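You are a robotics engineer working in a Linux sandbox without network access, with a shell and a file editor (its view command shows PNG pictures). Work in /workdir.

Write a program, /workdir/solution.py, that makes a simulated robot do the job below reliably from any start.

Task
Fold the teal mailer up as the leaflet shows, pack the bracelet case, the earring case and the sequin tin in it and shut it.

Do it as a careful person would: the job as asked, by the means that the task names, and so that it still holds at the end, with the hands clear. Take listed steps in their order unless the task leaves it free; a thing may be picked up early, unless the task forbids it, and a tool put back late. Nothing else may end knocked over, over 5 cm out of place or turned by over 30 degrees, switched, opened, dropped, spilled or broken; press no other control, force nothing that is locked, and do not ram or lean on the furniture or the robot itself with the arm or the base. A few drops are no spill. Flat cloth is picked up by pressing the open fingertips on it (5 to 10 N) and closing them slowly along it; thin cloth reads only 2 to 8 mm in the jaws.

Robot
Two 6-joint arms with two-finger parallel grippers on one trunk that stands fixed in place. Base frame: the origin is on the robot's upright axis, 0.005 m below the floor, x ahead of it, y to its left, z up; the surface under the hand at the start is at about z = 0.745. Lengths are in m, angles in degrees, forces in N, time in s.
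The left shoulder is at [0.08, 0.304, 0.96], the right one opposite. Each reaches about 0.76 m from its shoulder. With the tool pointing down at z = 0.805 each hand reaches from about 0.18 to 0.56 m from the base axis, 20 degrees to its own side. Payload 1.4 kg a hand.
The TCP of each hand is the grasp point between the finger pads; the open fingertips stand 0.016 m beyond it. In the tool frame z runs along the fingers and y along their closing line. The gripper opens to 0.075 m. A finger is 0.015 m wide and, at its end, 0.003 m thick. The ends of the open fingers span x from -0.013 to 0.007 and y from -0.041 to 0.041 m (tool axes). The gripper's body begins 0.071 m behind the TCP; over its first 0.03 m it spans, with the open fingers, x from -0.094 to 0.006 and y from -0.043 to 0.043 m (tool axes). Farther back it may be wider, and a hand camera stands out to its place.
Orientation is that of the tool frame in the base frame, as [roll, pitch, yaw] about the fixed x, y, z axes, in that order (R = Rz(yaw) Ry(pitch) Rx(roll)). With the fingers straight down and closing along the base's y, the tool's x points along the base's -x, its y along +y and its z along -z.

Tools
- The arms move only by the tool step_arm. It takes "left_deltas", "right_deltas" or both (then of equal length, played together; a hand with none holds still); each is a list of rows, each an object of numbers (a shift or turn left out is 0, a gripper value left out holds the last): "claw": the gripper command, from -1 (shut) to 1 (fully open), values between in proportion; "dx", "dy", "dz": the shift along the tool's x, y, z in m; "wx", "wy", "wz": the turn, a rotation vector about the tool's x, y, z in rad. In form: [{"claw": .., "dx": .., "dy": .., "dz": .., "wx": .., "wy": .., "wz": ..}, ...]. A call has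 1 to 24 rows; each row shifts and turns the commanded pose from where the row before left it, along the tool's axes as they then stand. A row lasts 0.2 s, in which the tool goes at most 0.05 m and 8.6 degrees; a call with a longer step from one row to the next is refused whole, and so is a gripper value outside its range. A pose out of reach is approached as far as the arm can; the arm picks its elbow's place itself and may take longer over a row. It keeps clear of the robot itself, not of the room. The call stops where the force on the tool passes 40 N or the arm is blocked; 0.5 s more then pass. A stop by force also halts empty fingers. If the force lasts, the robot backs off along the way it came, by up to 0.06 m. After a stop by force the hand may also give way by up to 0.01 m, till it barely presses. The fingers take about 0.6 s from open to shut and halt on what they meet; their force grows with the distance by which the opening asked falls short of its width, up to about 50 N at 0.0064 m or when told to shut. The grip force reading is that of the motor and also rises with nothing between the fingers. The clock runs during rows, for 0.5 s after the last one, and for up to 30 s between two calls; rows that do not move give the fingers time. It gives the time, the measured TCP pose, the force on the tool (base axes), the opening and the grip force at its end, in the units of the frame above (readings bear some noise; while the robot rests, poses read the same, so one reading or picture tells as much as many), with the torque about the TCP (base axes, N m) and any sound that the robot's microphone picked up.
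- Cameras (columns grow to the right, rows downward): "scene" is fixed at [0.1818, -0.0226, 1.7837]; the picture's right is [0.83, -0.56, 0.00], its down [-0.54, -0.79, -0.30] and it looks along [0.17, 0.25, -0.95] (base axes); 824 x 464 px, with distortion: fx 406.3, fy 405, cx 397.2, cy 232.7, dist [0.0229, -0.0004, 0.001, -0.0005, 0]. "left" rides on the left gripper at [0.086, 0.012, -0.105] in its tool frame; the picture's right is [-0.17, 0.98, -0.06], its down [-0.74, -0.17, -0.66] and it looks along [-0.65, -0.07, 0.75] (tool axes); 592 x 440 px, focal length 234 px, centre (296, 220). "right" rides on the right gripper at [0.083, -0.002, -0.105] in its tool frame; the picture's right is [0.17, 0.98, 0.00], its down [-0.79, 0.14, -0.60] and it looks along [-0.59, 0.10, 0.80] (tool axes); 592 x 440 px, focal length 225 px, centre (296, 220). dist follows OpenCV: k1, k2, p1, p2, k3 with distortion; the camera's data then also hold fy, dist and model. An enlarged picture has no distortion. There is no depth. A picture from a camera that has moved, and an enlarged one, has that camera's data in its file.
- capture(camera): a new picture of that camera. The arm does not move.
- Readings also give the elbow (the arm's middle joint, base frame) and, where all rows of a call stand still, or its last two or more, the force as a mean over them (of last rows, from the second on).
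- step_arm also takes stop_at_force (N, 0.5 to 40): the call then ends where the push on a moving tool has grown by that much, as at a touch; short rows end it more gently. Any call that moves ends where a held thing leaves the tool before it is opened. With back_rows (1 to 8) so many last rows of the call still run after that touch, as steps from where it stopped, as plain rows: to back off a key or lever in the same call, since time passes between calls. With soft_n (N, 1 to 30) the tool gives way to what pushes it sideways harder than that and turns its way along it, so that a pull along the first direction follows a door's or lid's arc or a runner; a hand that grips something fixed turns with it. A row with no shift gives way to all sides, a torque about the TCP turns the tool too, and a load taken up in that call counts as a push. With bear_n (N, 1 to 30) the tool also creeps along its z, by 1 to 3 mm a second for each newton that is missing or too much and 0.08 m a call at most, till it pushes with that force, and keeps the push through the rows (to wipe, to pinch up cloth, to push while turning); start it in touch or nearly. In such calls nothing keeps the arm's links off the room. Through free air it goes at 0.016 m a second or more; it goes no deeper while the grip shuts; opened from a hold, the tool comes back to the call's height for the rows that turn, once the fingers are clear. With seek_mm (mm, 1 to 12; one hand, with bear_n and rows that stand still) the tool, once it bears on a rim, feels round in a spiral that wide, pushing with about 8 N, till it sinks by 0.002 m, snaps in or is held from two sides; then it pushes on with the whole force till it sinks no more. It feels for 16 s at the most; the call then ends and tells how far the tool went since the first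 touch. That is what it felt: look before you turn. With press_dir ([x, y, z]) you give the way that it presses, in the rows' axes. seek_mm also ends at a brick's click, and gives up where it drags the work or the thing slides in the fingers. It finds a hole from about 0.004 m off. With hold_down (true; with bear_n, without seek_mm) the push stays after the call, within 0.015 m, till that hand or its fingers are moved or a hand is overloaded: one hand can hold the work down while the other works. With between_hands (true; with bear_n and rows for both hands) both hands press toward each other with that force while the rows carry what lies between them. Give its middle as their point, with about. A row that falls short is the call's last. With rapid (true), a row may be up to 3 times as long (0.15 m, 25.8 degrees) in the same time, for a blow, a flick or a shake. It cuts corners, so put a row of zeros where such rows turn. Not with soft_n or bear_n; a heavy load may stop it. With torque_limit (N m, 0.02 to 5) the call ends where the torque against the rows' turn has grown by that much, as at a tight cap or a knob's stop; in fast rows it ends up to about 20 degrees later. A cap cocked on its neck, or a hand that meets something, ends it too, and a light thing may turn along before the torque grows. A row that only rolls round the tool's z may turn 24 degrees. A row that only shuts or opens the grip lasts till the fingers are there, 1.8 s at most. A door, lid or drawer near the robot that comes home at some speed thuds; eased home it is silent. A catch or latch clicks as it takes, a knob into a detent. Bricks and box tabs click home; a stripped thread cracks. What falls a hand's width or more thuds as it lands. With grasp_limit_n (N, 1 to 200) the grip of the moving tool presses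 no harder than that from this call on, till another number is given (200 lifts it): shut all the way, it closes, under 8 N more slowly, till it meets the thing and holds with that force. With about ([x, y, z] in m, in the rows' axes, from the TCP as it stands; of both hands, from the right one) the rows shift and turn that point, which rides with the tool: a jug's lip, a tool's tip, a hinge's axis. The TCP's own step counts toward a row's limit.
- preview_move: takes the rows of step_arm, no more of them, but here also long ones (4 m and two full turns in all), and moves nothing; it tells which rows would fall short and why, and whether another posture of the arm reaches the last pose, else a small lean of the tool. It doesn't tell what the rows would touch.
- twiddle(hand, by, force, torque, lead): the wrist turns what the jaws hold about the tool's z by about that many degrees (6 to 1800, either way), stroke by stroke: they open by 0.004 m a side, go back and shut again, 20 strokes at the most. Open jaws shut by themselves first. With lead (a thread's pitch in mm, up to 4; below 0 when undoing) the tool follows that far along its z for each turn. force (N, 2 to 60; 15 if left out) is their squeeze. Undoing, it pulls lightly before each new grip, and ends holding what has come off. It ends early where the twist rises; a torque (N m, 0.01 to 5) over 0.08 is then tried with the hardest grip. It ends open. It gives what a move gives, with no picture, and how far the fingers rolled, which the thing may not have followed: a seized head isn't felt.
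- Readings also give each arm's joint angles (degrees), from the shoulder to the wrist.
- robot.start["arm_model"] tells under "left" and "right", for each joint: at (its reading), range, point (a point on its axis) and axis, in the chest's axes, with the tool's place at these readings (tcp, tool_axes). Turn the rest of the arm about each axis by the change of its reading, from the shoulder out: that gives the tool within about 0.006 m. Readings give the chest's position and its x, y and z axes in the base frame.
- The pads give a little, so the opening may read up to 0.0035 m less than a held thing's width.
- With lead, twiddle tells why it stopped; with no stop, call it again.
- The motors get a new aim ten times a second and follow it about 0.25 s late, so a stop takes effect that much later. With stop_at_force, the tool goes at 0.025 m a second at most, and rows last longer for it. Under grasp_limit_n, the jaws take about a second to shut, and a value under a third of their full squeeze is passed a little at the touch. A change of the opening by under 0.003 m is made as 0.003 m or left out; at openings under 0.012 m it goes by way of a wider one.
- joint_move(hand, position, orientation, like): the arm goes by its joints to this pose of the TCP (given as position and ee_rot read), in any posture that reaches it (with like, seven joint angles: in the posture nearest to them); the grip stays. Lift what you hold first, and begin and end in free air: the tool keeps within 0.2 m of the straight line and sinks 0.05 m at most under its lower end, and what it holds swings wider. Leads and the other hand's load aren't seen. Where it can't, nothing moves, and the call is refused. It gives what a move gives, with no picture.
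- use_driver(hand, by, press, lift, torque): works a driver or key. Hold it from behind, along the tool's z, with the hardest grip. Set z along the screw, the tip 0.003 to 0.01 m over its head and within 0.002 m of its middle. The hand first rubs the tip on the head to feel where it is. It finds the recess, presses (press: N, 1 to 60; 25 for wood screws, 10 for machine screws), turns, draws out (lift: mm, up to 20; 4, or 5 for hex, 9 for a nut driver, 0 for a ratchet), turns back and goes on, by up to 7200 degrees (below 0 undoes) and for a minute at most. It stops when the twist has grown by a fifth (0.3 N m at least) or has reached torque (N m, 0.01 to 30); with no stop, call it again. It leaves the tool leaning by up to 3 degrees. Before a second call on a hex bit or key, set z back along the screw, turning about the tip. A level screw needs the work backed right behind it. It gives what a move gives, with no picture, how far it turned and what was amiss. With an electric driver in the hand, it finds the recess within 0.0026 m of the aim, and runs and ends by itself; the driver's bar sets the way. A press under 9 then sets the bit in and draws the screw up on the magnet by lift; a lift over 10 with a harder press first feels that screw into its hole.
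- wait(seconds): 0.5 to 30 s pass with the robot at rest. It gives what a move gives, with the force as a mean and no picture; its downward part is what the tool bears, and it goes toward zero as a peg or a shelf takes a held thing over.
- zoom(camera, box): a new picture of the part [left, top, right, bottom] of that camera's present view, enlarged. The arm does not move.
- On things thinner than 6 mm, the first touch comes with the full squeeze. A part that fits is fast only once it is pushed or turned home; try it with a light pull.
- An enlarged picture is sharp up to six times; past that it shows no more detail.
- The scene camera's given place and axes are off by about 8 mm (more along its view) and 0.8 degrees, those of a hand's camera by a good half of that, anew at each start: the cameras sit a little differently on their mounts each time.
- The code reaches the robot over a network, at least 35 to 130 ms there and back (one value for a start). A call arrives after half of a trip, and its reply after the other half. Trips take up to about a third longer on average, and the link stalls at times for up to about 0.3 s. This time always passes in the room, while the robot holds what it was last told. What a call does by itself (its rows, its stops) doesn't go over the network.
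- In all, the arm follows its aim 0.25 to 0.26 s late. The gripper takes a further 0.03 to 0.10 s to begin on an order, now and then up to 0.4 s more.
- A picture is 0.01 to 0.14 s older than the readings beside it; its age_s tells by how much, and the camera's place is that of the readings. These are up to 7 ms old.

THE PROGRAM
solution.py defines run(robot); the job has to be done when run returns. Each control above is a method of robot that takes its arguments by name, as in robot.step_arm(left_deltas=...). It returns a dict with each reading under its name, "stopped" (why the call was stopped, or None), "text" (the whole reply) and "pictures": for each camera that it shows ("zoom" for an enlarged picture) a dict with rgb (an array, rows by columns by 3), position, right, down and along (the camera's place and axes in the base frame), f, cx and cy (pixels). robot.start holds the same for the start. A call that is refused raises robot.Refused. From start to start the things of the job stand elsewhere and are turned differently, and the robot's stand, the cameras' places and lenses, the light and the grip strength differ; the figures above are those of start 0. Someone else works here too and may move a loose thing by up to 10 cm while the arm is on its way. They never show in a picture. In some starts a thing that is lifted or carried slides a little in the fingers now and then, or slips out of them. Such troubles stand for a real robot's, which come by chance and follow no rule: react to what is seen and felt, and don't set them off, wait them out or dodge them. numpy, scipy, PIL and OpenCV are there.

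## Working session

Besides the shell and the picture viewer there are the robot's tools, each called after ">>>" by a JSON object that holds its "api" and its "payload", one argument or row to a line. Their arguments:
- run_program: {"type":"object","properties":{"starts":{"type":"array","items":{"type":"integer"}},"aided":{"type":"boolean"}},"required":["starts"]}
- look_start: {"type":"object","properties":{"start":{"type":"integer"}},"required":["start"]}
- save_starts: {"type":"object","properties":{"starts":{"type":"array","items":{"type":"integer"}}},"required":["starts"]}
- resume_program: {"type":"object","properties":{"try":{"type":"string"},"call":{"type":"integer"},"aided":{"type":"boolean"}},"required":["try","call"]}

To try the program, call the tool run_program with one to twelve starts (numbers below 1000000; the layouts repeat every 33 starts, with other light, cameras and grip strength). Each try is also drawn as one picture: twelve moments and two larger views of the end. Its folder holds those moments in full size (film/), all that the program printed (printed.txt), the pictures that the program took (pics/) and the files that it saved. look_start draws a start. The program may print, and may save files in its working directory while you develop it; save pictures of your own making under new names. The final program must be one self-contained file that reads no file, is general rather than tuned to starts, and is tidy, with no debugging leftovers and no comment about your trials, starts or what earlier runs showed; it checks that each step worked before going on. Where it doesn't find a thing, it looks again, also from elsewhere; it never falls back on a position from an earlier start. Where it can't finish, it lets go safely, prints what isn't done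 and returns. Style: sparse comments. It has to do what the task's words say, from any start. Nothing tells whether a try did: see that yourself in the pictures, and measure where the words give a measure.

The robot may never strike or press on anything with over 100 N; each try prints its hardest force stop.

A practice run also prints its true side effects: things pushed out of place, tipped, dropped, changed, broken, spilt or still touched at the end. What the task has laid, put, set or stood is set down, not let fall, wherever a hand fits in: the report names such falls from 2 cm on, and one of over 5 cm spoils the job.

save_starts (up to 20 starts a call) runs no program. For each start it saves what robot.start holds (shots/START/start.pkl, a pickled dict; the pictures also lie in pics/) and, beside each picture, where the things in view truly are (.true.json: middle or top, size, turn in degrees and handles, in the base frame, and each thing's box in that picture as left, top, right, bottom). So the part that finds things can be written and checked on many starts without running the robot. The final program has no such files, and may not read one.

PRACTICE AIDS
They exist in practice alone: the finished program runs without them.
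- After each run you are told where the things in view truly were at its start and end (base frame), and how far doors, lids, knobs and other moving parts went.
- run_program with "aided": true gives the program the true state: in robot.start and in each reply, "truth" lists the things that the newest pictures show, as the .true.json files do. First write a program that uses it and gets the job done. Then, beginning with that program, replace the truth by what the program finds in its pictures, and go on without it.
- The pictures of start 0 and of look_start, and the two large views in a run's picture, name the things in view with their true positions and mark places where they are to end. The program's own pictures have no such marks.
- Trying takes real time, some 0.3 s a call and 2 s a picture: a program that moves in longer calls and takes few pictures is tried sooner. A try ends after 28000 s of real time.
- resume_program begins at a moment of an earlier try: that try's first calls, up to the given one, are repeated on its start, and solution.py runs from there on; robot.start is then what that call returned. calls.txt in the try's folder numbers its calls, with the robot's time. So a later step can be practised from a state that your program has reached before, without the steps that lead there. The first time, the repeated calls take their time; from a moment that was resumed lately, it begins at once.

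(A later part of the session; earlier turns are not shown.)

```bash
cd /workdir && cat src/d_plan.py
```

```text
# ---------------------------------------------------------------- watching

TABLE = 745
HOME = (410, 110, -90)
FLAT = np.r_[15, 15, 3, np.full(len(HINGES), 0.01)]
DRIFT = np.r_[8, 8, 3, np.full(len(HINGES), 4.0)]


class Watcher(Body):
    """What the robot knows of the mailer, the things and the room.

    Work on one side of the mailer is described in axes in which that side is the right one.
    """

    def __init__(self, robot):
        super().__init__(robot)
        self.scene = robot.start["pictures"]["scene"]
        self.greys = {name: grey_of(picture) for name, picture in robot.start["pictures"].items()}
        self.scene_error = np.eye(4)
        self.box, self.board, self.room = level(*HOME, TABLE), None, None
        self.angles, self.doubt, self.drift = dict.fromkeys(HINGES, 0.0), FLAT.copy(), DRIFT.copy()
        self.things, self.side, self.right_limit = {}, "right", -300

    @property
    def mirror(self):
        return np.diag([SIGN[self.side], 1.0, 1, 1])

    @property
    def axes(self):
        return self.box @ self.mirror

    def part(self, name):
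        return name if name in PANELS else f"{self.side} {name.replace('_', ' ')}"

    def angle(self, name):
        return self.angles[self.part(name)]

    def spot(self, name, u, v, outside=0.0, **angles):
        """Where a point of the blank, so far off its outer face, gets to with these hinge angles."""
        poses = fold(self.angles | {self.part(hinge): angle for hinge, angle in angles.items()})
        return carry(self.mirror @ poses[NAMES.index(self.part(name))] @ self.mirror, [u, v, -outside])

    def expect(self, doubt, **angles):
        for name, angle in angles.items():
            self.angles[self.part(name)] = angle
            self.doubt[3 + HINGES.index(self.part(name))] = doubt

    def fix(self, **angles):
        """Note creases that can no longer move."""
        self.expect(0.1, **angles)
        self.drift[[3 + HINGES.index(self.part(name)) for name in angles]] = 0.1

    def robot_balls(self, margin):
        return np.vstack([MOUNTS] + [np.c_[arm.balls(arm.q, self.opening(arm)), RADII + margin]
                                     for arm in self.arms.values()])

    def hand_view(self, arm, doubt=(0.5, 0.15)):
        picture = self.robot.capture(camera=arm.name)["pictures"][arm.name]
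        return View(picture, arm.tip() @ arm.eye, doubt, self.greys[arm.name], self.robot_balls(2))

    def scene_view(self, points=None, doubt=(2, 0.15)):
        """A picture from the scene camera, enlarged round the points if any are given."""
        if points is None:
            picture = self.robot.capture(camera="scene")["pictures"]["scene"]
        else:
            pixels = project(self.scene, carry(invert(self.scene_error @ camera_pose(self.scene)), points))
            size = np.array(self.scene["rgb"].shape[1::-1])
            box = np.r_[np.clip(pixels.min(0) - 25, 0, size - 80), np.clip(pixels.max(0) + 25, 80, size)]
            picture = self.robot.zoom(camera="scene", box=box.astype(int).tolist())["pictures"]["zoom"]
        return View(picture, self.scene_error @ camera_pose(picture), doubt, self.greys["scene"],
                    self.robot_balls(4 + doubt[0]))

    def look(self, *arms, unsure=(), around=0):
        """Find the mailer's pose and folds anew, trusting the first hand's camera the most.

        For hinges that may stand at any angle, the hands first get out of the scene camera's way.
        """
        views = [self.hand_view(arm, doubt) for arm, doubt in zip(arms, [(0.5, 0.15), (1.5, 0.4)])]
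        if unsure:
            self.stand_clear(*arms)
        area = carry(self.box, skin(self.angles))[:, None] + around * COMPASS[::3]
        views.append(self.scene_view(area.reshape(-1, 3)))
        fit = self.explain(views, unsure, 90 if around else 40)
        if fit.share < 0.45:
            raise Trouble("the mailer is not where it was")
        self.box, self.angles, self.doubt = fit.box, fit.angles, fit.doubt
        return fit

    def explain(self, views, unsure, span):
        """The best fit, trying other places for the mailer and other angles for hinges that look wrong."""
        doubt = np.hypot(self.doubt, self.drift)
        best = Fit(views, self.box, self.angles, doubt)
        rough = find_mailer(views[-1], self.box, self.angles, place_of(self.box)[2] + np.arange(-span, span + 1, 5))
        if rough is not None and np.any(apart(rough, best.box) > [8, 5]):
            best = max(best, Fit(views, rough, self.angles, doubt), key=lambda fit: fit.score)
        steady = (self.drift[3:] < 1) | (np.array([*self.angles.values()]) < 12)
        urge = np.where(np.isin(HINGES, [*map(self.part, unsure)]), 1000.0, -1000 * steady)
        for _ in range(len(unsure) + 2):
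            index = np.argmax(best.suspicion + urge)
            if best.suspicion[index] + urge[index] < 12:
                break
            hinge, doubt[3 + index], urge[index] = HINGES[index], 10, -1000
            others = [angle for angle in range(-15, 111, 25) if abs(angle - best.angles[hinge]) > 10]
            rivals = [Fit(views, best.box, best.angles | {hinge: angle}, doubt) for angle in others]
            best = max(best, *rivals, key=lambda fit: fit.score - abs(fit.angles[hinge] - self.angles[hinge]) / 25)
        return best


# ---------------------------------------------------------------- planning

HAND = slice(2 * len(FINGER) + len(PALM))
LINKS = slice(HAND.stop, None)
HAUL, NEVER = 4, 1e4
STARTED = 20
STRIDES = 0.2 * length(np.moveaxis(np.indices((3, 3, 3)) - 1, 0, -1) * [0.5, 1, 1])


def lack(room, wanted):
    return np.maximum(wanted - room, 0) ** 2


def clearance(tree, points, radii=0):
    return np.minimum(tree.query(points, distance_upper_bound=100)[0], 100) - radii


def spacing(balls, others):
    """The free room round each ball of one arm up to the other arm."""
    return (length(balls[..., None, :] - others[..., None, :, :]) - RADII).min(-1) - RADII


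class Planner(Watcher):
    """Free ways for the arms, and places for the mailer at which they can work on it."""

    def __init__(self, robot):
        super().__init__(robot)
        self.chance = np.random.default_rng(0)
        self.chosen, self.failed = None, []

    def path(self, arm):
        return Path(arm, self.axes)

    def hazard(self, arm, postures, card, bulk):
        other = self.other(arm)
        balls = arm.balls(postures, max(arm.gap, 40))
        radii = RADII + bulk * (RADII == RADII[0])
        room = np.min([clearance(card, balls, radii), clearance(self.room.obstacles, balls, radii),
                       balls[..., 2] - radii - self.box[2, 3], balls[..., 1] - radii - self.right_limit + 100,
                       spacing(balls, other.balls(other.goal, other.gap))], 0)
        return lack(room, 32).max(-1) + 10 * lack(arm.ease(arm.tip(postures)), 3)

    def travel(self, arm, pose, gap=None, bulk=0):
        """Take the hand to a pose in the base frame, round whatever is in the way."""
        end = arm.solve(pose)
        card = cKDTree(carry(self.box, skin(self.angles)))
        route = np.linspace(arm.goal, end, 4)
        lifted = [[arm.goal, *(arm.inverse(moved(stop, z=lift)) for stop in (arm.tip(arm.goal), pose)), end]
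                  for lift in (40, 80, 130)]
        routes = np.array([route, *lifted])
        for spread in (25, 20, 15, 10, 6, 4, 0):
            routes[:, 1:3] = np.clip(routes[:, 1:3], *arm.limits.T)
            postures = np.linspace(routes[:, :-1], routes[:, 1:], 7, axis=2).reshape(len(routes), -1, 6)
            steps = length(np.diff(arm.balls(postures, OPEN), axis=1)).max(-1)
            hazard = self.hazard(arm, postures, card, bulk)
            route = routes[np.argmin((steps * (20 + hazard[:, 1:] + hazard[:, :-1])).sum(1))]
            if hazard[0].max() <= hazard[0, [0, -1]].max() + 1 and spread == 25:
                break
            scatter = self.chance.normal(size=(40, 4, 6)) * self.chance.random((40, 4, 1)) * [[0], [1], [1], [0]]
            routes = np.array([route, *(route + spread * scatter)])
        self.play(Path(arm).swing(route[1]).swing(route[2], gap).swing(end))

    def rest(self, arm):
        point = np.array([290, 560 if arm is self.left else max(self.right_limit, -450), self.box[2, 3] + 235])
        return frame(attitude(arm.bearing(point) + 180), point)

    def park(self, arm):
        if apart(arm.tip(arm.goal), self.rest(arm))[0] > 20:
            self.travel(arm, self.rest(arm))

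    def stand_clear(self, *first):
        for arm in dict.fromkeys([*first, self.left, self.right]):
            self.park(arm)

    def crowding(self, boxes):
        """What speaks against the mailer lying at these poses."""
        close = lack(clearance(self.room.obstacles, carry(boxes, skin(self.angles)[::2])), 20).sum(-1) / 25
        return close + lack(self.room.depth(carry(boxes, OUTLINES[0])), 5).max(-1) / 60

    def strain(self, plan, boxes):
        """How near to its limits a plan takes the arms. To press on the table, they aim nearer to the body."""
        eases = [arm.ease(boxes[..., None, :, :] @ poses, 22 * (poses[:, 2, 3:] < 3)).min(-1)
                 for arm, poses in plan.items()]
        return sum(lack(ease, 5) / 2 + lack(ease, 18) / 120 + 5 * lack(ease, -1) for ease in eases)

    def risk(self, plan, boxes):
        """How near a plan takes the arms to the table's edge, the room, the mailer and each other."""
        card, total, bodies = cKDTree(skin(self.angles)), 0, []
        for arm, poses in plan.items():
            tips = boxes[:, None] @ poses
            balls = arm.balls(arm.inverse(tips), 40)
            links = (balls[:, :, LINKS] - boxes[:, None, None, :3, 3]) @ boxes[:, None, :3, :3]
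            total += (lack(self.room.depth(tips[..., :3, 3]), 55) * (poses[:, 2, 3] < 3)).max(1) / 15
            total += lack(clearance(self.room.obstacles, balls, RADII), 15).max((1, 2)) / 8
            total += lack(clearance(card, links, RADII[LINKS]), 6).max((1, 2)) / 12
            bodies.append(balls)
        if len(bodies) == 2:
            worker, holder = bodies[0], bodies[1][:, :1]
            total += lack(np.minimum(spacing(worker, holder), spacing(holder, worker))[..., LINKS], 15).max((1, 2)) / 12
        return total

    def grips(self):
        """The ways to move the mailer, each with its plan, its cost, and whether it can turn it."""
        grips = []
        if self.angles["back"] < 40:
            ways = product(self.arms.values(), (-130, 0, 130), range(0, 360, 45))
            grips += [(partial(self.drag, arm, pose), {arm: np.array([pose, backed(pose, 50)])}, 3, False)
                      for arm, u, camera in ways for pose in [frame(attitude(camera), (u, 0, 2))]]
        if self.angles["front"] >= STARTED:
            ways = product(self.arms.values(), (-40, 40), (0, 180), (0, -12, 12, -24, 24))
            grips += [(partial(self.tow, arm, way), {arm: self.front_keys(*way)}, abs(way[2]) / 12, True)
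                      for arm, *way in ways]
        return grips

    def haulage(self, yaw):
        """Places for the mailer, the cost of getting to each, and a function that gives the first move there."""
        here, grips = place_of(self.box), self.grips()
        yaw = here[2] + wrap(yaw - here[2])
        spans = [at + step * np.arange(min((low - at) // step, -1), max((high - at) // step, 1) + 1) for at, step, low, high
                 in zip(here, (16, 36, 9), (290, -100, yaw - 70), (540, 440, yaw + 70))]
        places = np.stack(np.meshgrid(*spans, indexing="ij"), -1)
        boxes = level(*np.moveaxis(places, -1, 0), self.box[2, 3])
        strain = np.array([extra + self.strain(plan, boxes) + NEVER * (not turns) * (places[..., 2] != here[2])
                           for _, plan, extra, turns in grips])
        toll = (strain + self.crowding(boxes)) / 6 + np.maximum(strain - 12, 0)
        held, free = np.full(strain.shape, NEVER), NEVER * np.any(places != here, -1)
        for _ in range(36):
            held = np.minimum(grey_erosion(held, structure=-STRIDES[None]) + toll, free + strain + HAUL)
            free = np.minimum(free, held.min(0))

        def first_move(goal):
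            route = [np.unravel_index(length(places - goal).argmin(), free.shape)]
            grip = held.argmin(0)[route[0]]
            costs = np.pad(held[grip], 1, constant_values=np.inf)
            while held[grip][route[-1]] < (free + strain[grip] + HAUL)[route[-1]]:
                near = costs[tuple(slice(i, i + 3) for i in route[-1])] + STRIDES + NEVER * (STRIDES == 0)
                route.append(tuple(np.add(route[-1], np.unravel_index(near.argmin(), near.shape)) - 1))
            if free[route[-1]] > 0:
                return first_move(places[route[-1]])
            return partial(grips[grip][0], np.array([boxes[node] for node in route[::-1]]))

        return places[free > 0], free[free > 0], first_move

    def rate(self, plan, variants, home, places, fares=0):
        """The best pair of a place and a variant: its cost, the variant's index, and the place."""
        boxes = level(*places.T, self.box[2, 3])
        askew = np.abs(wrap(places[:, 2] - home[2]))
        away = (length(places[:, :2] - home[:2]) / 200) ** 2 + (askew / 40) ** 2 + lack(-askew, -55) / 10
        cost = fares + away + self.crowding(boxes)
        fair = np.argsort(cost)[:1500]
        choices = []
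        for index, (extra, self.side, *arguments) in enumerate(variants):
            poses = {arm: placed(self.mirror, np.array(keys)) for arm, keys in plan(*arguments).items()}
            total = extra + 2 * self.failed.count(index) + cost[fair] + self.strain(poses, boxes[fair])
            few = np.argsort(total)[:80]
            total = total[few] + self.risk(poses, boxes[fair[few]])
            choices.append((total.min(), index, places[fair[few[total.argmin()]]]))
        return min(choices)

    def station(self, plan, variants, home=HOME, moves=8):
        """Choose among the variants of a step, first moving the mailer where that helps.

        A variant is its cost, its side and the plan's arguments. The plan gives each arm's key poses.
        """
        for move in range(moves + 1):
            staying, self.chosen, _ = self.rate(plan, variants, home, place_of(self.box)[None])
            cost = worth = staying - 2 - move
            if worth > HAUL + 1 and move < moves:
                *ways, first_move = self.haulage(home[2])
                cost, _, place = self.rate(plan, variants, home, *ways)
            _, self.side, *arguments = variants[self.chosen]
            self.report(staying, cost, [first_move(place)] if cost < worth else [], arguments)
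            if cost >= worth:
                return arguments
            self.side = "right"
            first_move(place)()

    def report(self, *_):
        pass

    def approach(self, *aims):
        """Bring each hand to its pose and opening."""
        arms = [arm for arm, _, _ in aims]
        self.park(self.other(arms[0]))
        for arm, pose, gap in aims:
            self.travel(arm, placed(self.axes, pose), gap)
        self.confirm(*arms)

    def confirm(self, *arms):
        """See that the mailer still lies as it did."""
        before = self.box
        self.look(*arms)
        if np.any(apart(before, self.box) > [15, 8]):
            raise Trouble("the mailer has moved")

    def clamp(self, path, force):
        """Play a path, shut the jaws, and make sure that they hold card."""
        self.play(path.jaws(0), grasp_limit_n=force)
        if self.opening(path.arm) > 5:
            self.play(Path(path.arm).stay(5))
        if not 1 < self.opening(path.arm) < 8:
            raise Trouble("the jaws missed the card")

    def follow(self, arm, poses, **options):
        for pose in poses:
            self.steer(self.path(arm).line(pose, **{"rows": 2} | options), tries=1)

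    def press_on(self, arm, pose, force):
        self.play(self.path(arm).line(moved(pose, z=8), 10).line(pose, 3).stay().stay(4, force=-force * Z))

    def lift_off(self, arm, height=80):
        self.play(self.path(arm).unload().back(12, rows=2).shift(z=height))

    def drag(self, arm, pose, boxes, force=11):
        """Slide the flat blank under the open fingertips. They slip on it, and so have to go farther."""
        self.approach((arm, moved(pose, z=50), OPEN))
        self.press_on(arm, pose, force)
        farther = frame(origin=np.outer([0.15, 0.3, 0.45], (boxes[-1] - boxes[0])[:3, 3])) @ boxes[-1]
        route, path = [*boxes, *farther[arm.ease(farther @ pose) > 3]], Path(arm)
        for before, after in zip(route, route[1:]):
            path.line(after @ pose, 12, force=force * (0.5 * unit((after - before)[:3, 3]) - Z))
        self.play(path)
        self.play(Path(arm).line(arm.tip(), rows=3, force=-force * Z).shift(z=3, rows=3, relax=True).shift(z=60))
        self.box = boxes[-1]
        self.doubt[:3] = 15, 15, 8
        self.look(arm, around=40)

    @property
    def front_slope(self):
        """The angle at which the front wall is held. It would slide out of jaws that close much more askew."""
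        return min(self.angles["front"] + 32, 62) if self.angles["front"] < 62 else 90

    def on_front(self, u, camera, lean, angle=None):
        """The pose in which the jaws hold the front wall by its faces."""
        slope = self.front_slope
        reach = 41 if slope < 90 else 37
        point = turn(X, -(angle or slope)) @ [u, -reach, 0] - 61.5 * Y
        return frame(turn(X, 90 - slope) @ attitude(camera, lean), point)

    def over_front(self, *way):
        return backed(self.on_front(*way, self.angles["front"]), 50)

    def front_keys(self, *way):
        return np.array([self.on_front(*way), self.on_front(*way, self.angles["front"]), self.over_front(*way)])

    def around_front(self, *way):
        """The pose from which the jaws close on the front wall, and the room that it takes up between them."""
        wall, slope = self.angles["front"], self.front_slope
        slack = 22 * sin(slope - wall)
        return moved(self.on_front(*way, wall), 0, -sin(slope) * slack / 2, 1.5 - cos(slope) * slack / 2), slack

    def take_front(self, arm, *way):
        around, slack = self.around_front(*way)
        self.steer(self.path(arm).line(backed(around, 34), 12), within=1.5)
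        self.play(self.path(arm).line(around, 7))
        self.clamp(self.path(arm).stay(gap=slack + 3).line(self.on_front(*way), rows=5, gap=0), 30)

    def leave_front(self, arm, *way):
        path = self.path(arm).unload(2).line(self.around_front(*way)[0], rows=4, gap=32)
        self.play(path.stay().back(50), grasp_limit_n=200)

    def tow(self, arm, way, boxes):
        """Slide the mailer by its front wall."""
        self.approach((arm, self.over_front(*way), 32))
        self.take_front(arm, *way)
        held, path = moved(self.on_front(*way), z=1), Path(arm)
        for before, after in zip(boxes, boxes[1:]):
            path.line(after @ held, 12, rows=1 + int(apart(before, after)[1] / 4))
        try:
            self.steer(path)
        finally:
            self.box = level(*place_of(arm.tip() @ invert(held)), self.box[2, 3])
            self.doubt[:3] = 12, 12, 6
        self.leave_front(arm, *way)
        self.look(arm)
```

```bash
cd /workdir && cat src/a_arm.py src/b_model.py
```

```text
"""Fold a roll-end mailer, pack three things in it and shut it. Lengths are in mm, angles in degrees."""
from contextlib import suppress
from functools import partial
from itertools import product

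import cv2
import numpy as np
from scipy.ndimage import grey_erosion
from scipy.optimize import least_squares
from scipy.spatial import cKDTree
from scipy.spatial.distance import cdist
from scipy.spatial.transform import Rotation

METRE = 1000.0
X, Y, Z = np.eye(3)
SIGN = {"left": -1, "right": 1}


class Trouble(Exception):
    """A step did not work."""


class Slipped(Trouble):
    """What the jaws held has left them."""


# ---------------------------------------------------------------- geometry

def sin(degrees):
    return np.sin(np.radians(degrees))


def cos(degrees):
    return np.cos(np.radians(degrees))


def length(vectors):
    return np.linalg.norm(vectors, axis=-1)


def unit(vectors):
    vectors = np.asarray(vectors, float)
    return vectors / np.maximum(length(vectors)[..., None], 1e-12)


def heading(vector):
    return np.degrees(np.arctan2(vector[1], vector[0]))


def wrap(degrees):
    return (degrees + 180) % 360 - 180


def spin(vector):
    return cv2.Rodrigues(np.asarray(vector, float))[0]


def turn(axis, degrees):
    """Rotation matrices about one axis, for one angle or an array of them."""
    x, y, z = axis
    cross = np.array([[0, -z, y], [z, 0, -x], [-y, x, 0]])
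    degrees = np.asarray(degrees, float)[..., None, None]
    return np.eye(3) + sin(degrees) * cross + (1 - cos(degrees)) * (cross @ cross)


def rotvec(matrix):
    return Rotation.from_matrix(matrix).as_rotvec()


def frame(rotation=np.eye(3), origin=(0, 0, 0)):
    pose = np.zeros(np.broadcast_shapes(np.shape(rotation)[:-2], np.shape(origin)[:-1]) + (4, 4))
    pose[..., :3, :3], pose[..., :3, 3], pose[..., 3, 3] = rotation, origin, 1
    return pose


def invert(pose):
    return frame(pose[:3, :3].T, -pose[:3, :3].T @ pose[:3, 3])


def carry(pose, points):
    points = np.asarray(points, float)
    if points.ndim == 1:
        return pose[..., :3, :3] @ points + pose[..., :3, 3]
    return points @ np.swapaxes(pose[..., :3, :3], -1, -2) + pose[..., None, :3, 3]


def about(point, rotation):
    return frame(rotation, point - rotation @ point)


def moved(pose, x=0.0, y=0.0, z=0.0):
    return frame(origin=(x, y, z)) @ pose


def level(x, y, yaw, z=0.0):
    return frame(turn(Z, yaw), np.stack(np.broadcast_arrays(x, y, z), -1))


def place_of(pose):
    return np.r_[pose[:2, 3], heading(pose[:, 0])]


def nudge(change):
    """A small change of pose, given as a shift and a turn."""
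    return frame(spin(np.radians(change[3:])), change[:3])


def backed(pose, distance):
    return pose @ frame(origin=-distance * Z)


def blend(a, b, share):
    step = rotvec(a[:3, :3].T @ b[:3, :3]) * share
    return frame(a[:3, :3] @ spin(step), a[:3, 3] + (b[:3, 3] - a[:3, 3]) * share)


def apart(a, b):
    """Distance and angle between two poses."""
    angle = length(rotvec(a[:3, :3].T @ b[:3, :3]))
    return np.array([length(a[:3, 3] - b[:3, 3]), np.degrees(angle)])


def attitude(camera_side, lean_x=0.0, lean_y=0.0):
    """Fingers down, camera toward that heading, wrist leaning toward x and y."""
    return spin(np.radians([-lean_y, lean_x, 0.0])) @ turn(Z, camera_side) @ turn(X, 180)


def straddle(point, rotation, gap, toward):
    """The pose with one fingertip at the point and the other one on the given side of it."""
    jaws = rotation[:, 1]
    return frame(rotation, point + jaws * np.sign(jaws @ toward) * gap / 2)


def placed(axes, poses):
    """Poses of a hand, given in axes that may be mirrored."""
    return axes @ poses @ np.diag([1, np.sign(np.linalg.det(axes).sum()), 1, 1])


def camera_pose(picture):
    axes = np.c_[picture["right"], picture["down"], picture["along"]]
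    return frame(spin(rotvec(axes)), METRE * np.array(picture["position"]))


# --------------------------------------------------------------------- arm

JOINTS = [0, 1, 3, 4, 5, 6]
TIP = frame(origin=(-1, 0, 16))
OPEN, NARROW = 75.0, 3.0
WRIST, WRIST_LINK = np.array([-43.0, 0, -182]), 74.0
PLAY = np.array([0.28, 0.7, 0.65, 0.5, 0.48, 0.4])
STIFFNESS = np.radians([80, 80, 85, 14, 11, 11]) * METRE
LEAD = np.array([6, 6, 6, 14, 14, 8])
# Balls as x, y, z and radius: those that the robot keeps off its body, then the hand's real shape.
GUARD = np.array([[-4, 36, -20, 40], [-4, -36, -20, 40], [-7, 48, -72, 44], [-7, -48, -72, 44],
                  [-80, 49, -79, 43], [-80, -49, -79, 43], [-52, 0, -135, 61], [-44, 0, -217, 55],
                  [89, 5, -137, 38]])
FINGER = np.array([[0, 2, -4, 5], [-3, 3, -15, 8], [-8, 5, -28, 12], [-4, 9, -45, 12], [-28, 8, -45, 12],
                   [-6, 14, -68, 17], [-35, 14, -65, 16], [-58, 14, -66, 16], [-82, 14, -73, 16]])
PALM = np.array([[-15, 28, -92, 21], [-15, -28, -92, 21], [-75, 28, -92, 21], [-75, -28, -92, 21],
                 [-44, 0, -122, 38], [-44, 0, -178, 55], [98, 5, -131, 27], [25, 0, -135, 14], [55, 0, -135, 14]])
RADII = np.r_[FINGER[:, 3], FINGER[:, 3], PALM[:, 3], 42, 55, [42] * 4, [45] * 3]


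class Arm:
    """Kinematics of one arm, as read from its motors and as it truly stands."""

    def __init__(self, name, start):
        model = start["arm_model"][name]
        chest = np.array(start["chest position"])
        self.name, self.sign = name, SIGN[name]
        self.home = np.array(model["at"])[JOINTS]
        self.limits = np.array(model["range"], float)[JOINTS] + [3, -3]
        self.limits[2, 0] = 22
        self.points = METRE * (np.array(model["point"])[JOINTS] + chest)
        self.axes = unit(np.array(model["axis"])[JOINTS])
        self.tool = frame(spin(rotvec(np.array(model["tool_axes"]).T)), METRE * (model["tcp"] + chest))
        self.home_shape = self.shape(self.tool @ TIP)
        self.sense = np.sign(self.shape(self.chain(self.home + 0.5)[0] @ TIP) - self.home_shape)
        self.offset = np.zeros(6)
        self.sag = np.array([0, -1.43, 0, -1.15, 0, 0]) / METRE
        read = Rotation.from_euler("xyz", start[name + "_ee_rot"], degrees=True).as_matrix()
        read = frame(read, METRE * np.array(start[name + "_position"]))
        self.eye = invert(read @ TIP) @ camera_pose(start["pictures"][name])
        self.q, self.goal = self.home.copy(), self.home.copy()
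        self.slack, self.load = np.zeros(6), np.zeros(9)
        self.command, self.gap = self.tool.copy(), OPEN

    def chain(self, q):
        """The TCP's pose and each joint's point and axis."""
        pose, points, axes = frame(origin=np.zeros(q.shape[:-1] + (3,))), [], []
        for i, (point, axis) in enumerate(zip(self.points, self.axes)):
            points.append(carry(pose, point))
            axes.append(pose[..., :3, :3] @ axis)
            pose = pose @ about(point, turn(axis, q[..., i] - self.home[i]))
        return pose @ self.tool, np.stack(points, -2), np.stack(axes, -2)

    def tip(self, q=None):
        """The true pose of the point between the fingertips."""
        q = self.q if q is None else q
        _, points, axes = self.chain(q)
        lever = points[..., 5:, :] - points
        droop = self.sag * (axes[..., 0] * lever[..., 1] - axes[..., 1] * lever[..., 0])
        return self.chain(q + self.offset + droop)[0] @ TIP

    def balls(self, q, gap):
        """The middles of the balls that stand for the whole arm."""
        pose, points, axes = self.chain(q + self.offset)
        finger = FINGER[:, :3] + gap / 2 * Y
        hand = carry(pose @ TIP, np.vstack([finger, finger * [1, -1, 1], PALM[:, :3]]))
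        shoulder, elbow, wrist = (points[..., i:i + 1, :] for i in (1, 2, 3))
        outward = axes[..., 4:5, :] * np.sign(self.axes[4] @ (self.points[4] - self.points[0]))
        motor = carry(pose @ TIP, [WRIST]) + 55 * outward
        share = np.arange(5)[:, None] / 4
        return np.concatenate([hand, motor, wrist + share * (elbow - wrist),
                               elbow + share[1:4] * (shoulder - elbow)], -2)

    def bearing(self, point):
        return heading(point - self.points[0])

    def shape(self, poses):
        """The six angles that the arm's links make for these fingertip poses."""
        upper, fore = length(np.diff(self.points[1:4], axis=0))
        reach = carry(poses, WRIST) - self.points[0]
        base = np.arctan2(reach[..., 1], reach[..., 0])
        out = np.stack([np.cos(base), np.sin(base), 0 * base], -1)
        aside = np.cross(Z, out)
        x, y, z = np.moveaxis(poses[..., :3, :3], -1, 0)
        pitch = np.arctan2((z * out).sum(-1), -z[..., 2])
        shoulder = self.points[1] - self.points[0]
        ahead = (reach * out).sum(-1) - length(shoulder[:2]) - WRIST_LINK * np.sin(pitch)
        above = reach[..., 2] - shoulder[2] + WRIST_LINK * np.cos(pitch)
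        elbow = np.arccos(np.clip((ahead ** 2 + above ** 2 - upper ** 2 - fore ** 2) / (2 * upper * fore), -1, 1))
        rise = np.arctan2(above, ahead) + np.arctan2(fore * np.sin(elbow), upper + fore * np.cos(elbow))
        x, y, z = ((axis * aside).sum(-1) for axis in (x, y, z))
        angles = [base, rise, elbow, rise - elbow - pitch, np.arcsin(z.clip(-1, 1)), np.arctan2(x, y)]
        return np.degrees(np.stack(angles, -1))

    def inverse(self, poses):
        return self.home + self.sense * (self.shape(poses) - self.home_shape) - self.offset

    def eased(self, pose):
        """The pose, leant about the fingertips as far as it takes to bring it within reach."""
        aside = unit(np.cross(Z, pose[:3, 3] - self.points[0]))
        leans = np.arange(-20, 21)
        poses = frame(turn(aside, leans) @ pose[:3, :3], pose[:3, 3])
        return poses[np.argmax(np.minimum(self.ease(poses), 0) - np.abs(leans) / 4)]

    def solve(self, pose):
        """Joint readings at which the fingertips truly have this pose, or nearly so at a joint's end."""
        if self.ease(pose) < 0:
            pose = self.eased(pose)
            if self.ease(pose) < -8:
                raise Trouble(f"the {self.name} hand cannot reach {pose[:3, 3].round().tolist()}")
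        q = wanted = self.inverse(pose)
        for _ in range(2):
            q = q + wanted - self.inverse(self.tip(q))
        return np.clip(q, *self.limits.T)

    @staticmethod
    def leeway(poses, margin=0):
        """How far the hand stays from the robot's body, with an added margin to the beam in front of it."""
        x, y, z = np.moveaxis(carry(poses, GUARD[:, :3]), -1, 0)
        beam = length(np.maximum(np.stack([x - 140 - margin, np.abs(z - 823) - 25, np.abs(y) - 420], -1), 0))
        mount = np.hypot(np.maximum(np.hypot(x - 60, np.abs(y) - 300) - 40, 0), np.maximum(z - 970, 0))
        return (np.minimum(np.minimum(beam, mount), np.hypot(x, y)) - GUARD[:, 3]).min(-1)

    def ease(self, poses, margin=0):
        """How far poses stay from the joints' ends (degrees) and from the robot's body (mm)."""
        q = self.inverse(poses)
        joints = np.minimum(q - self.limits[:, 0], self.limits[:, 1] - q).min(-1)
        return np.minimum(joints, self.leeway(poses, margin) - 8)

    def take_up(self, motion):
        """Note against which side of its friction each joint has to be driven."""
        self.slack = np.clip(self.slack + motion / 0.12, -1, 1)

    def order(self, q, load):
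        """The pose to command so that the soft joints settle at q.

        The load is the force to exert, followed by a learnt lead for each joint.
        """
        self.take_up(q - self.goal)
        self.goal, self.load = q, load
        now, points, axes = self.chain(q)
        torque = np.cross(axes, (now @ TIP)[:3, 3] - points) @ load[:3]
        margin = np.array([2.5, 2.5, 6, 2.5, 2.5, 2.5])
        aims = q + np.outer(np.linspace(1, 0, 9), PLAY * self.slack + torque / STIFFNESS + load[3:])
        poses = self.chain(np.clip(aims, self.limits[:, 0] - margin, self.limits[:, 1] + margin))[0]
        return poses[np.argmax(np.minimum(self.leeway(poses @ TIP), 0))]

    def row(self, pose, gap):
        step = invert(self.command) @ pose
        self.command, self.gap = pose, gap
        values = np.r_[step[:3, 3] / METRE, rotvec(step[:3, :3]), np.clip(2 * gap / OPEN - 1, -1, 1)]
        return dict(zip(("dx", "dy", "dz", "wx", "wy", "wz", "claw"), values.round(8).tolist()))


class Path:
    """Planned rows of one arm, each as joint readings, load and opening. Its aims are given in some axes."""

    def __init__(self, arm, axes=np.eye(4)):
        self.arm, self.axes, self.rows = arm, axes, []
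        self.q, self.load, self.gap = arm.goal, arm.load, arm.gap

    @property
    def pose(self):
        return placed(invert(self.axes), self.arm.tip(self.q))

    def add(self, postures, force=None, gap=None, relax=False):
        load = np.zeros(9) if relax else self.load.copy()
        if force is not None:
            load[:3] = self.axes[:3, :3] @ force
        gap = self.gap if gap is None else gap
        for i, q in enumerate(postures, 1):
            self.rows.append((q, self.load + (load - self.load) * i / len(postures), gap))
        self.q, self.load, self.gap = postures[-1], load, gap
        return self

    def line(self, pose, step=20, rows=1, **options):
        begin = self.pose
        count = max(rows, int(np.ceil(max(apart(begin, pose) / [step, 7.5]))))
        poses = [placed(self.axes, blend(begin, pose, i / count)) for i in range(1, count + 1)]
        return self.add([self.arm.solve(pose) for pose in poses], **options)

    def shift(self, x=0.0, y=0.0, z=0.0, **options):
        return self.line(moved(self.pose, x, y, z), **options)

    def back(self, distance, **options):
        return self.line(backed(self.pose, distance), **options)

    def stay(self, rows=1, **options):
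        return self.add([self.q] * rows, **options)

    def jaws(self, gap):
        """Stand still till the jaws have this opening or meet something."""
        return self.stay().stay(2, gap=gap)

    def unload(self, rows=3):
        """Stop pushing, where the hand has really got to."""
        return self.add(list(np.linspace(self.q, self.arm.q, rows + 1)[1:]), relax=True)

    def swing(self, end, gap=None):
        """Go by the joints, through free air."""
        marks = self.arm.tip(np.linspace(self.q, end, 7))
        spans = np.array([apart(a, b) for a, b in zip(marks, marks[1:])]) / [32, 6.8]
        count = max(1, int(np.ceil(6 * spans.max())))
        return self.add(list(np.linspace(self.q, end, count + 1)[1:]), gap=gap, relax=True)


class Body:
    """Both arms, and the calls that move them."""

    def __init__(self, robot):
        self.robot = robot
        self.arms = {name: Arm(name, robot.start) for name in SIGN}
        self.left, self.right = self.arms["left"], self.arms["right"]
        self.reply = robot.start
        self.clicked = False
        self.settle(self.left)
        self.settle(self.right)

    def other(self, arm):
        return self.left if arm is self.right else self.right

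    def opening(self, arm):
        return METRE * self.reply[arm.name + "_finger_gap"]

    def note(self, reply):
        self.reply = reply
        self.clicked |= "click" in reply["text"]
        for name, arm in self.arms.items():
            arm.q = np.array(reply[name + "_joint angles"])[JOINTS]

    def settle(self, arm):
        """Make the commanded pose known again: it becomes the present one."""
        pose = arm.chain(arm.q)[0]
        angles = Rotation.from_matrix(pose[:3, :3]).as_euler("xyz", degrees=True)
        with suppress(self.robot.Refused):
            self.note(self.robot.joint_move(hand=arm.name, position=(pose[:3, 3] / METRE).tolist(),
                                            orientation=angles.tolist()))
        arm.command, arm.goal = pose, arm.q.copy()
        arm.slack, arm.load = np.zeros(6), np.zeros(9)

    def play(self, path, **options):
        arm, rows = path.arm, []
        for q, load, gap in path.rows:
            begin, end = arm.command, arm.order(q, load)
            parts = int(max(apart(begin, end) / [49, 8.5])) + 1
            rows += [arm.row(blend(begin, end, k / parts), gap) for k in range(1, parts + 1)]
        for first in range(0, len(rows), 24):
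            try:
                self.note(self.robot.step_arm(**{arm.name + "_deltas": rows[first:first + 24]}, **options))
                fault = self.reply["stopped"] or "out of reach" in self.reply["text"] and "an arm fell short"
            except self.robot.Refused as refusal:
                fault = str(refusal)
            if fault:
                self.settle(self.left)
                self.settle(self.right)
                raise (Slipped if "left the tool" in fault else Trouble)(fault)

    def steer(self, path, within=3.0, tries=2, gain=0.8, **options):
        """Play the path, then lead each joint by what it lags behind. Gives the distance still missing."""
        arm = path.arm
        for _ in range(tries):
            self.play(path, **options)
            arm.load = np.r_[arm.load[:3], np.clip(arm.load[3:] + gain * (arm.goal - arm.q), -LEAD, LEAD)]
            arm.take_up(arm.goal - arm.q)
            miss = apart(arm.tip(), arm.tip(arm.goal))[0]
            if miss < within:
                break
            path = Path(arm).stay()
        return miss


# ------------------------------------------------------------------ mailer
# Its axes: u to its right, v toward the lid, z up; the origin lies in the middle of the floor's card.

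HALF_CARD = 1.3


def mirrored(half):
    return half + [(-u, v) for u, v in reversed(half)]


def cut_panels():
    """Each panel of the blank: its parent, its hinge's place and outward way, and its outline in mm."""
    panels = {
        "floor": (None, 0, X, mirrored([(98.2, -61.5), (98.2, 61.5)])),
        "front": ("floor", 61.5, -Y, mirrored([(4, -114.8), (9, -119.5), (10.3, -124.5), (95.3, -124.5),
                                               (95.3, -61.5)])),
        "back": ("floor", 61.5, Y, mirrored([(95.3, 61.5), (95.3, 124.5)])),
        "lid": ("back", 124.5, Y, mirrored([(87.3, 124.5), (87.3, 243.9)])),
        "tuck": ("lid", 243.9, Y, mirrored([(82.5, 243.9), (82.5, 276), (81.3, 284), (77, 291.5),
                                            (69, 297.7), (59, 300)])),
    }
    ear = [(95.3, 65), (149, 65), (153, 69), (153, 107), (128.5, 120.5), (95.3, 122.5)]
    wing = [(87.3, 127), (96, 128.5), (105, 133), (113, 139), (123, 149.5), (141, 177.5), (141, 218),
            (87.3, 236.5)]
    for side, sign in (("left", -1), ("right", 1)):
        for name, parent, place, outline in (
                ("front ear", "front", 95.3, [(u, -v) for u, v in reversed(ear)]),
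                ("back ear", "back", 95.3, ear),
                ("wing", "lid", 87.3, wing),
                ("outer", "floor", 98.2, [(98.2, -62.8), (161.2, -62.8), (161.2, 62.8), (98.2, 62.8)]),
                ("top", side + " outer", 161.2, [(161.2, -59), (168, -59), (168, 59), (161.2, 59)]),
                ("inner", side + " top", 168, [(168, -58.7), (230, -56), (230, 56), (168, 58.7)])):
            panels[f"{side} {name}"] = (parent, place, sign * X, [(sign * u, v) for u, v in outline][::sign])
    return panels


PANELS = cut_panels()
NAMES = list(PANELS)
HINGES = NAMES[1:]
OUTLINES = [np.pad(np.array(outline, float), ((0, 0), (0, 1))) for *_, outline in PANELS.values()]


def draw_blank():
    """A map of the flat blank that gives each panel's index, at two cells a mm."""
    cells = np.full((1280, 1280), -1, np.int16)
    for index, outline in enumerate(OUTLINES):
        cv2.fillPoly(cells, [np.int32(2 * outline[:, :2] + 640.5)], index)
    return cells


BLANK = draw_blank()


def panel_at(points):
    cells = np.clip(2 * points[..., :2] + 640.5, 0, 1279).astype(int)
    return BLANK[cells[..., 1], cells[..., 0]]


def trace_edges(spacing=5):
    """Points along the panels' outlines, their outward directions and their panels."""
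    points, outward, owners = [], [], []
    for index, outline in enumerate(OUTLINES):
        for a, b in zip(outline, np.roll(outline, -1, 0)):
            count = int(length(b - a) / spacing)
            points += [a + (b - a) * (i + 0.5) / count for i in range(count)]
            outward += [np.cross(unit(b - a), Z)] * count
            owners += [index] * count
    return np.array(points), np.array(outward), np.array(owners)


def lineage(name):
    return [name] + lineage(PANELS[name][0]) if name else []


EDGE, EDGE_OUT, EDGE_PANEL = trace_edges()
EDGE_NEIGHBOUR = panel_at(EDGE + EDGE_OUT)
HANGS_ON = np.array([[hinge in lineage(name) for hinge in HINGES] for name in NAMES])
SKIN = np.vstack([(EDGE - EDGE_OUT)[::4], np.mgrid[-220:221:20, -115:300:20, :1].reshape(3, -1).T])
SKIN = SKIN[panel_at(SKIN) >= 0]


def fold(angles):
    """The pose of each panel in the mailer's axes for these hinge angles."""
    poses = {}
    for name, (parent, place, outward, _) in PANELS.items():
        hinge = about(place * outward, turn(np.cross(outward, Z), angles.get(name, 0.0)))
        poses[name] = poses[parent] @ hinge if parent else np.eye(4)
    return np.array(list(poses.values()))


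def each(matrices, vectors):
    return (matrices[:, :3, :3] @ vectors[..., None])[..., 0]


def skin(angles):
    """Points all over the folded card."""
    poses = fold(angles)[panel_at(SKIN)]
    return each(poses, SKIN) + poses[:, :3, 3]


def cast(panels, origin, rays):
    """How far each ray goes till it meets a panel."""
    starts = each(panels.swapaxes(1, 2), origin - panels[:, :3, 3])[:, None]
    ways = rays @ panels[:, :3, :3]
    distance = -starts[..., 2] / (ways[..., 2] + 1e-9)
    met = panel_at(starts + distance[..., None] * ways) == np.arange(len(panels))[:, None]
    return np.where(met & (distance > 0), distance, np.inf).min(0)
```

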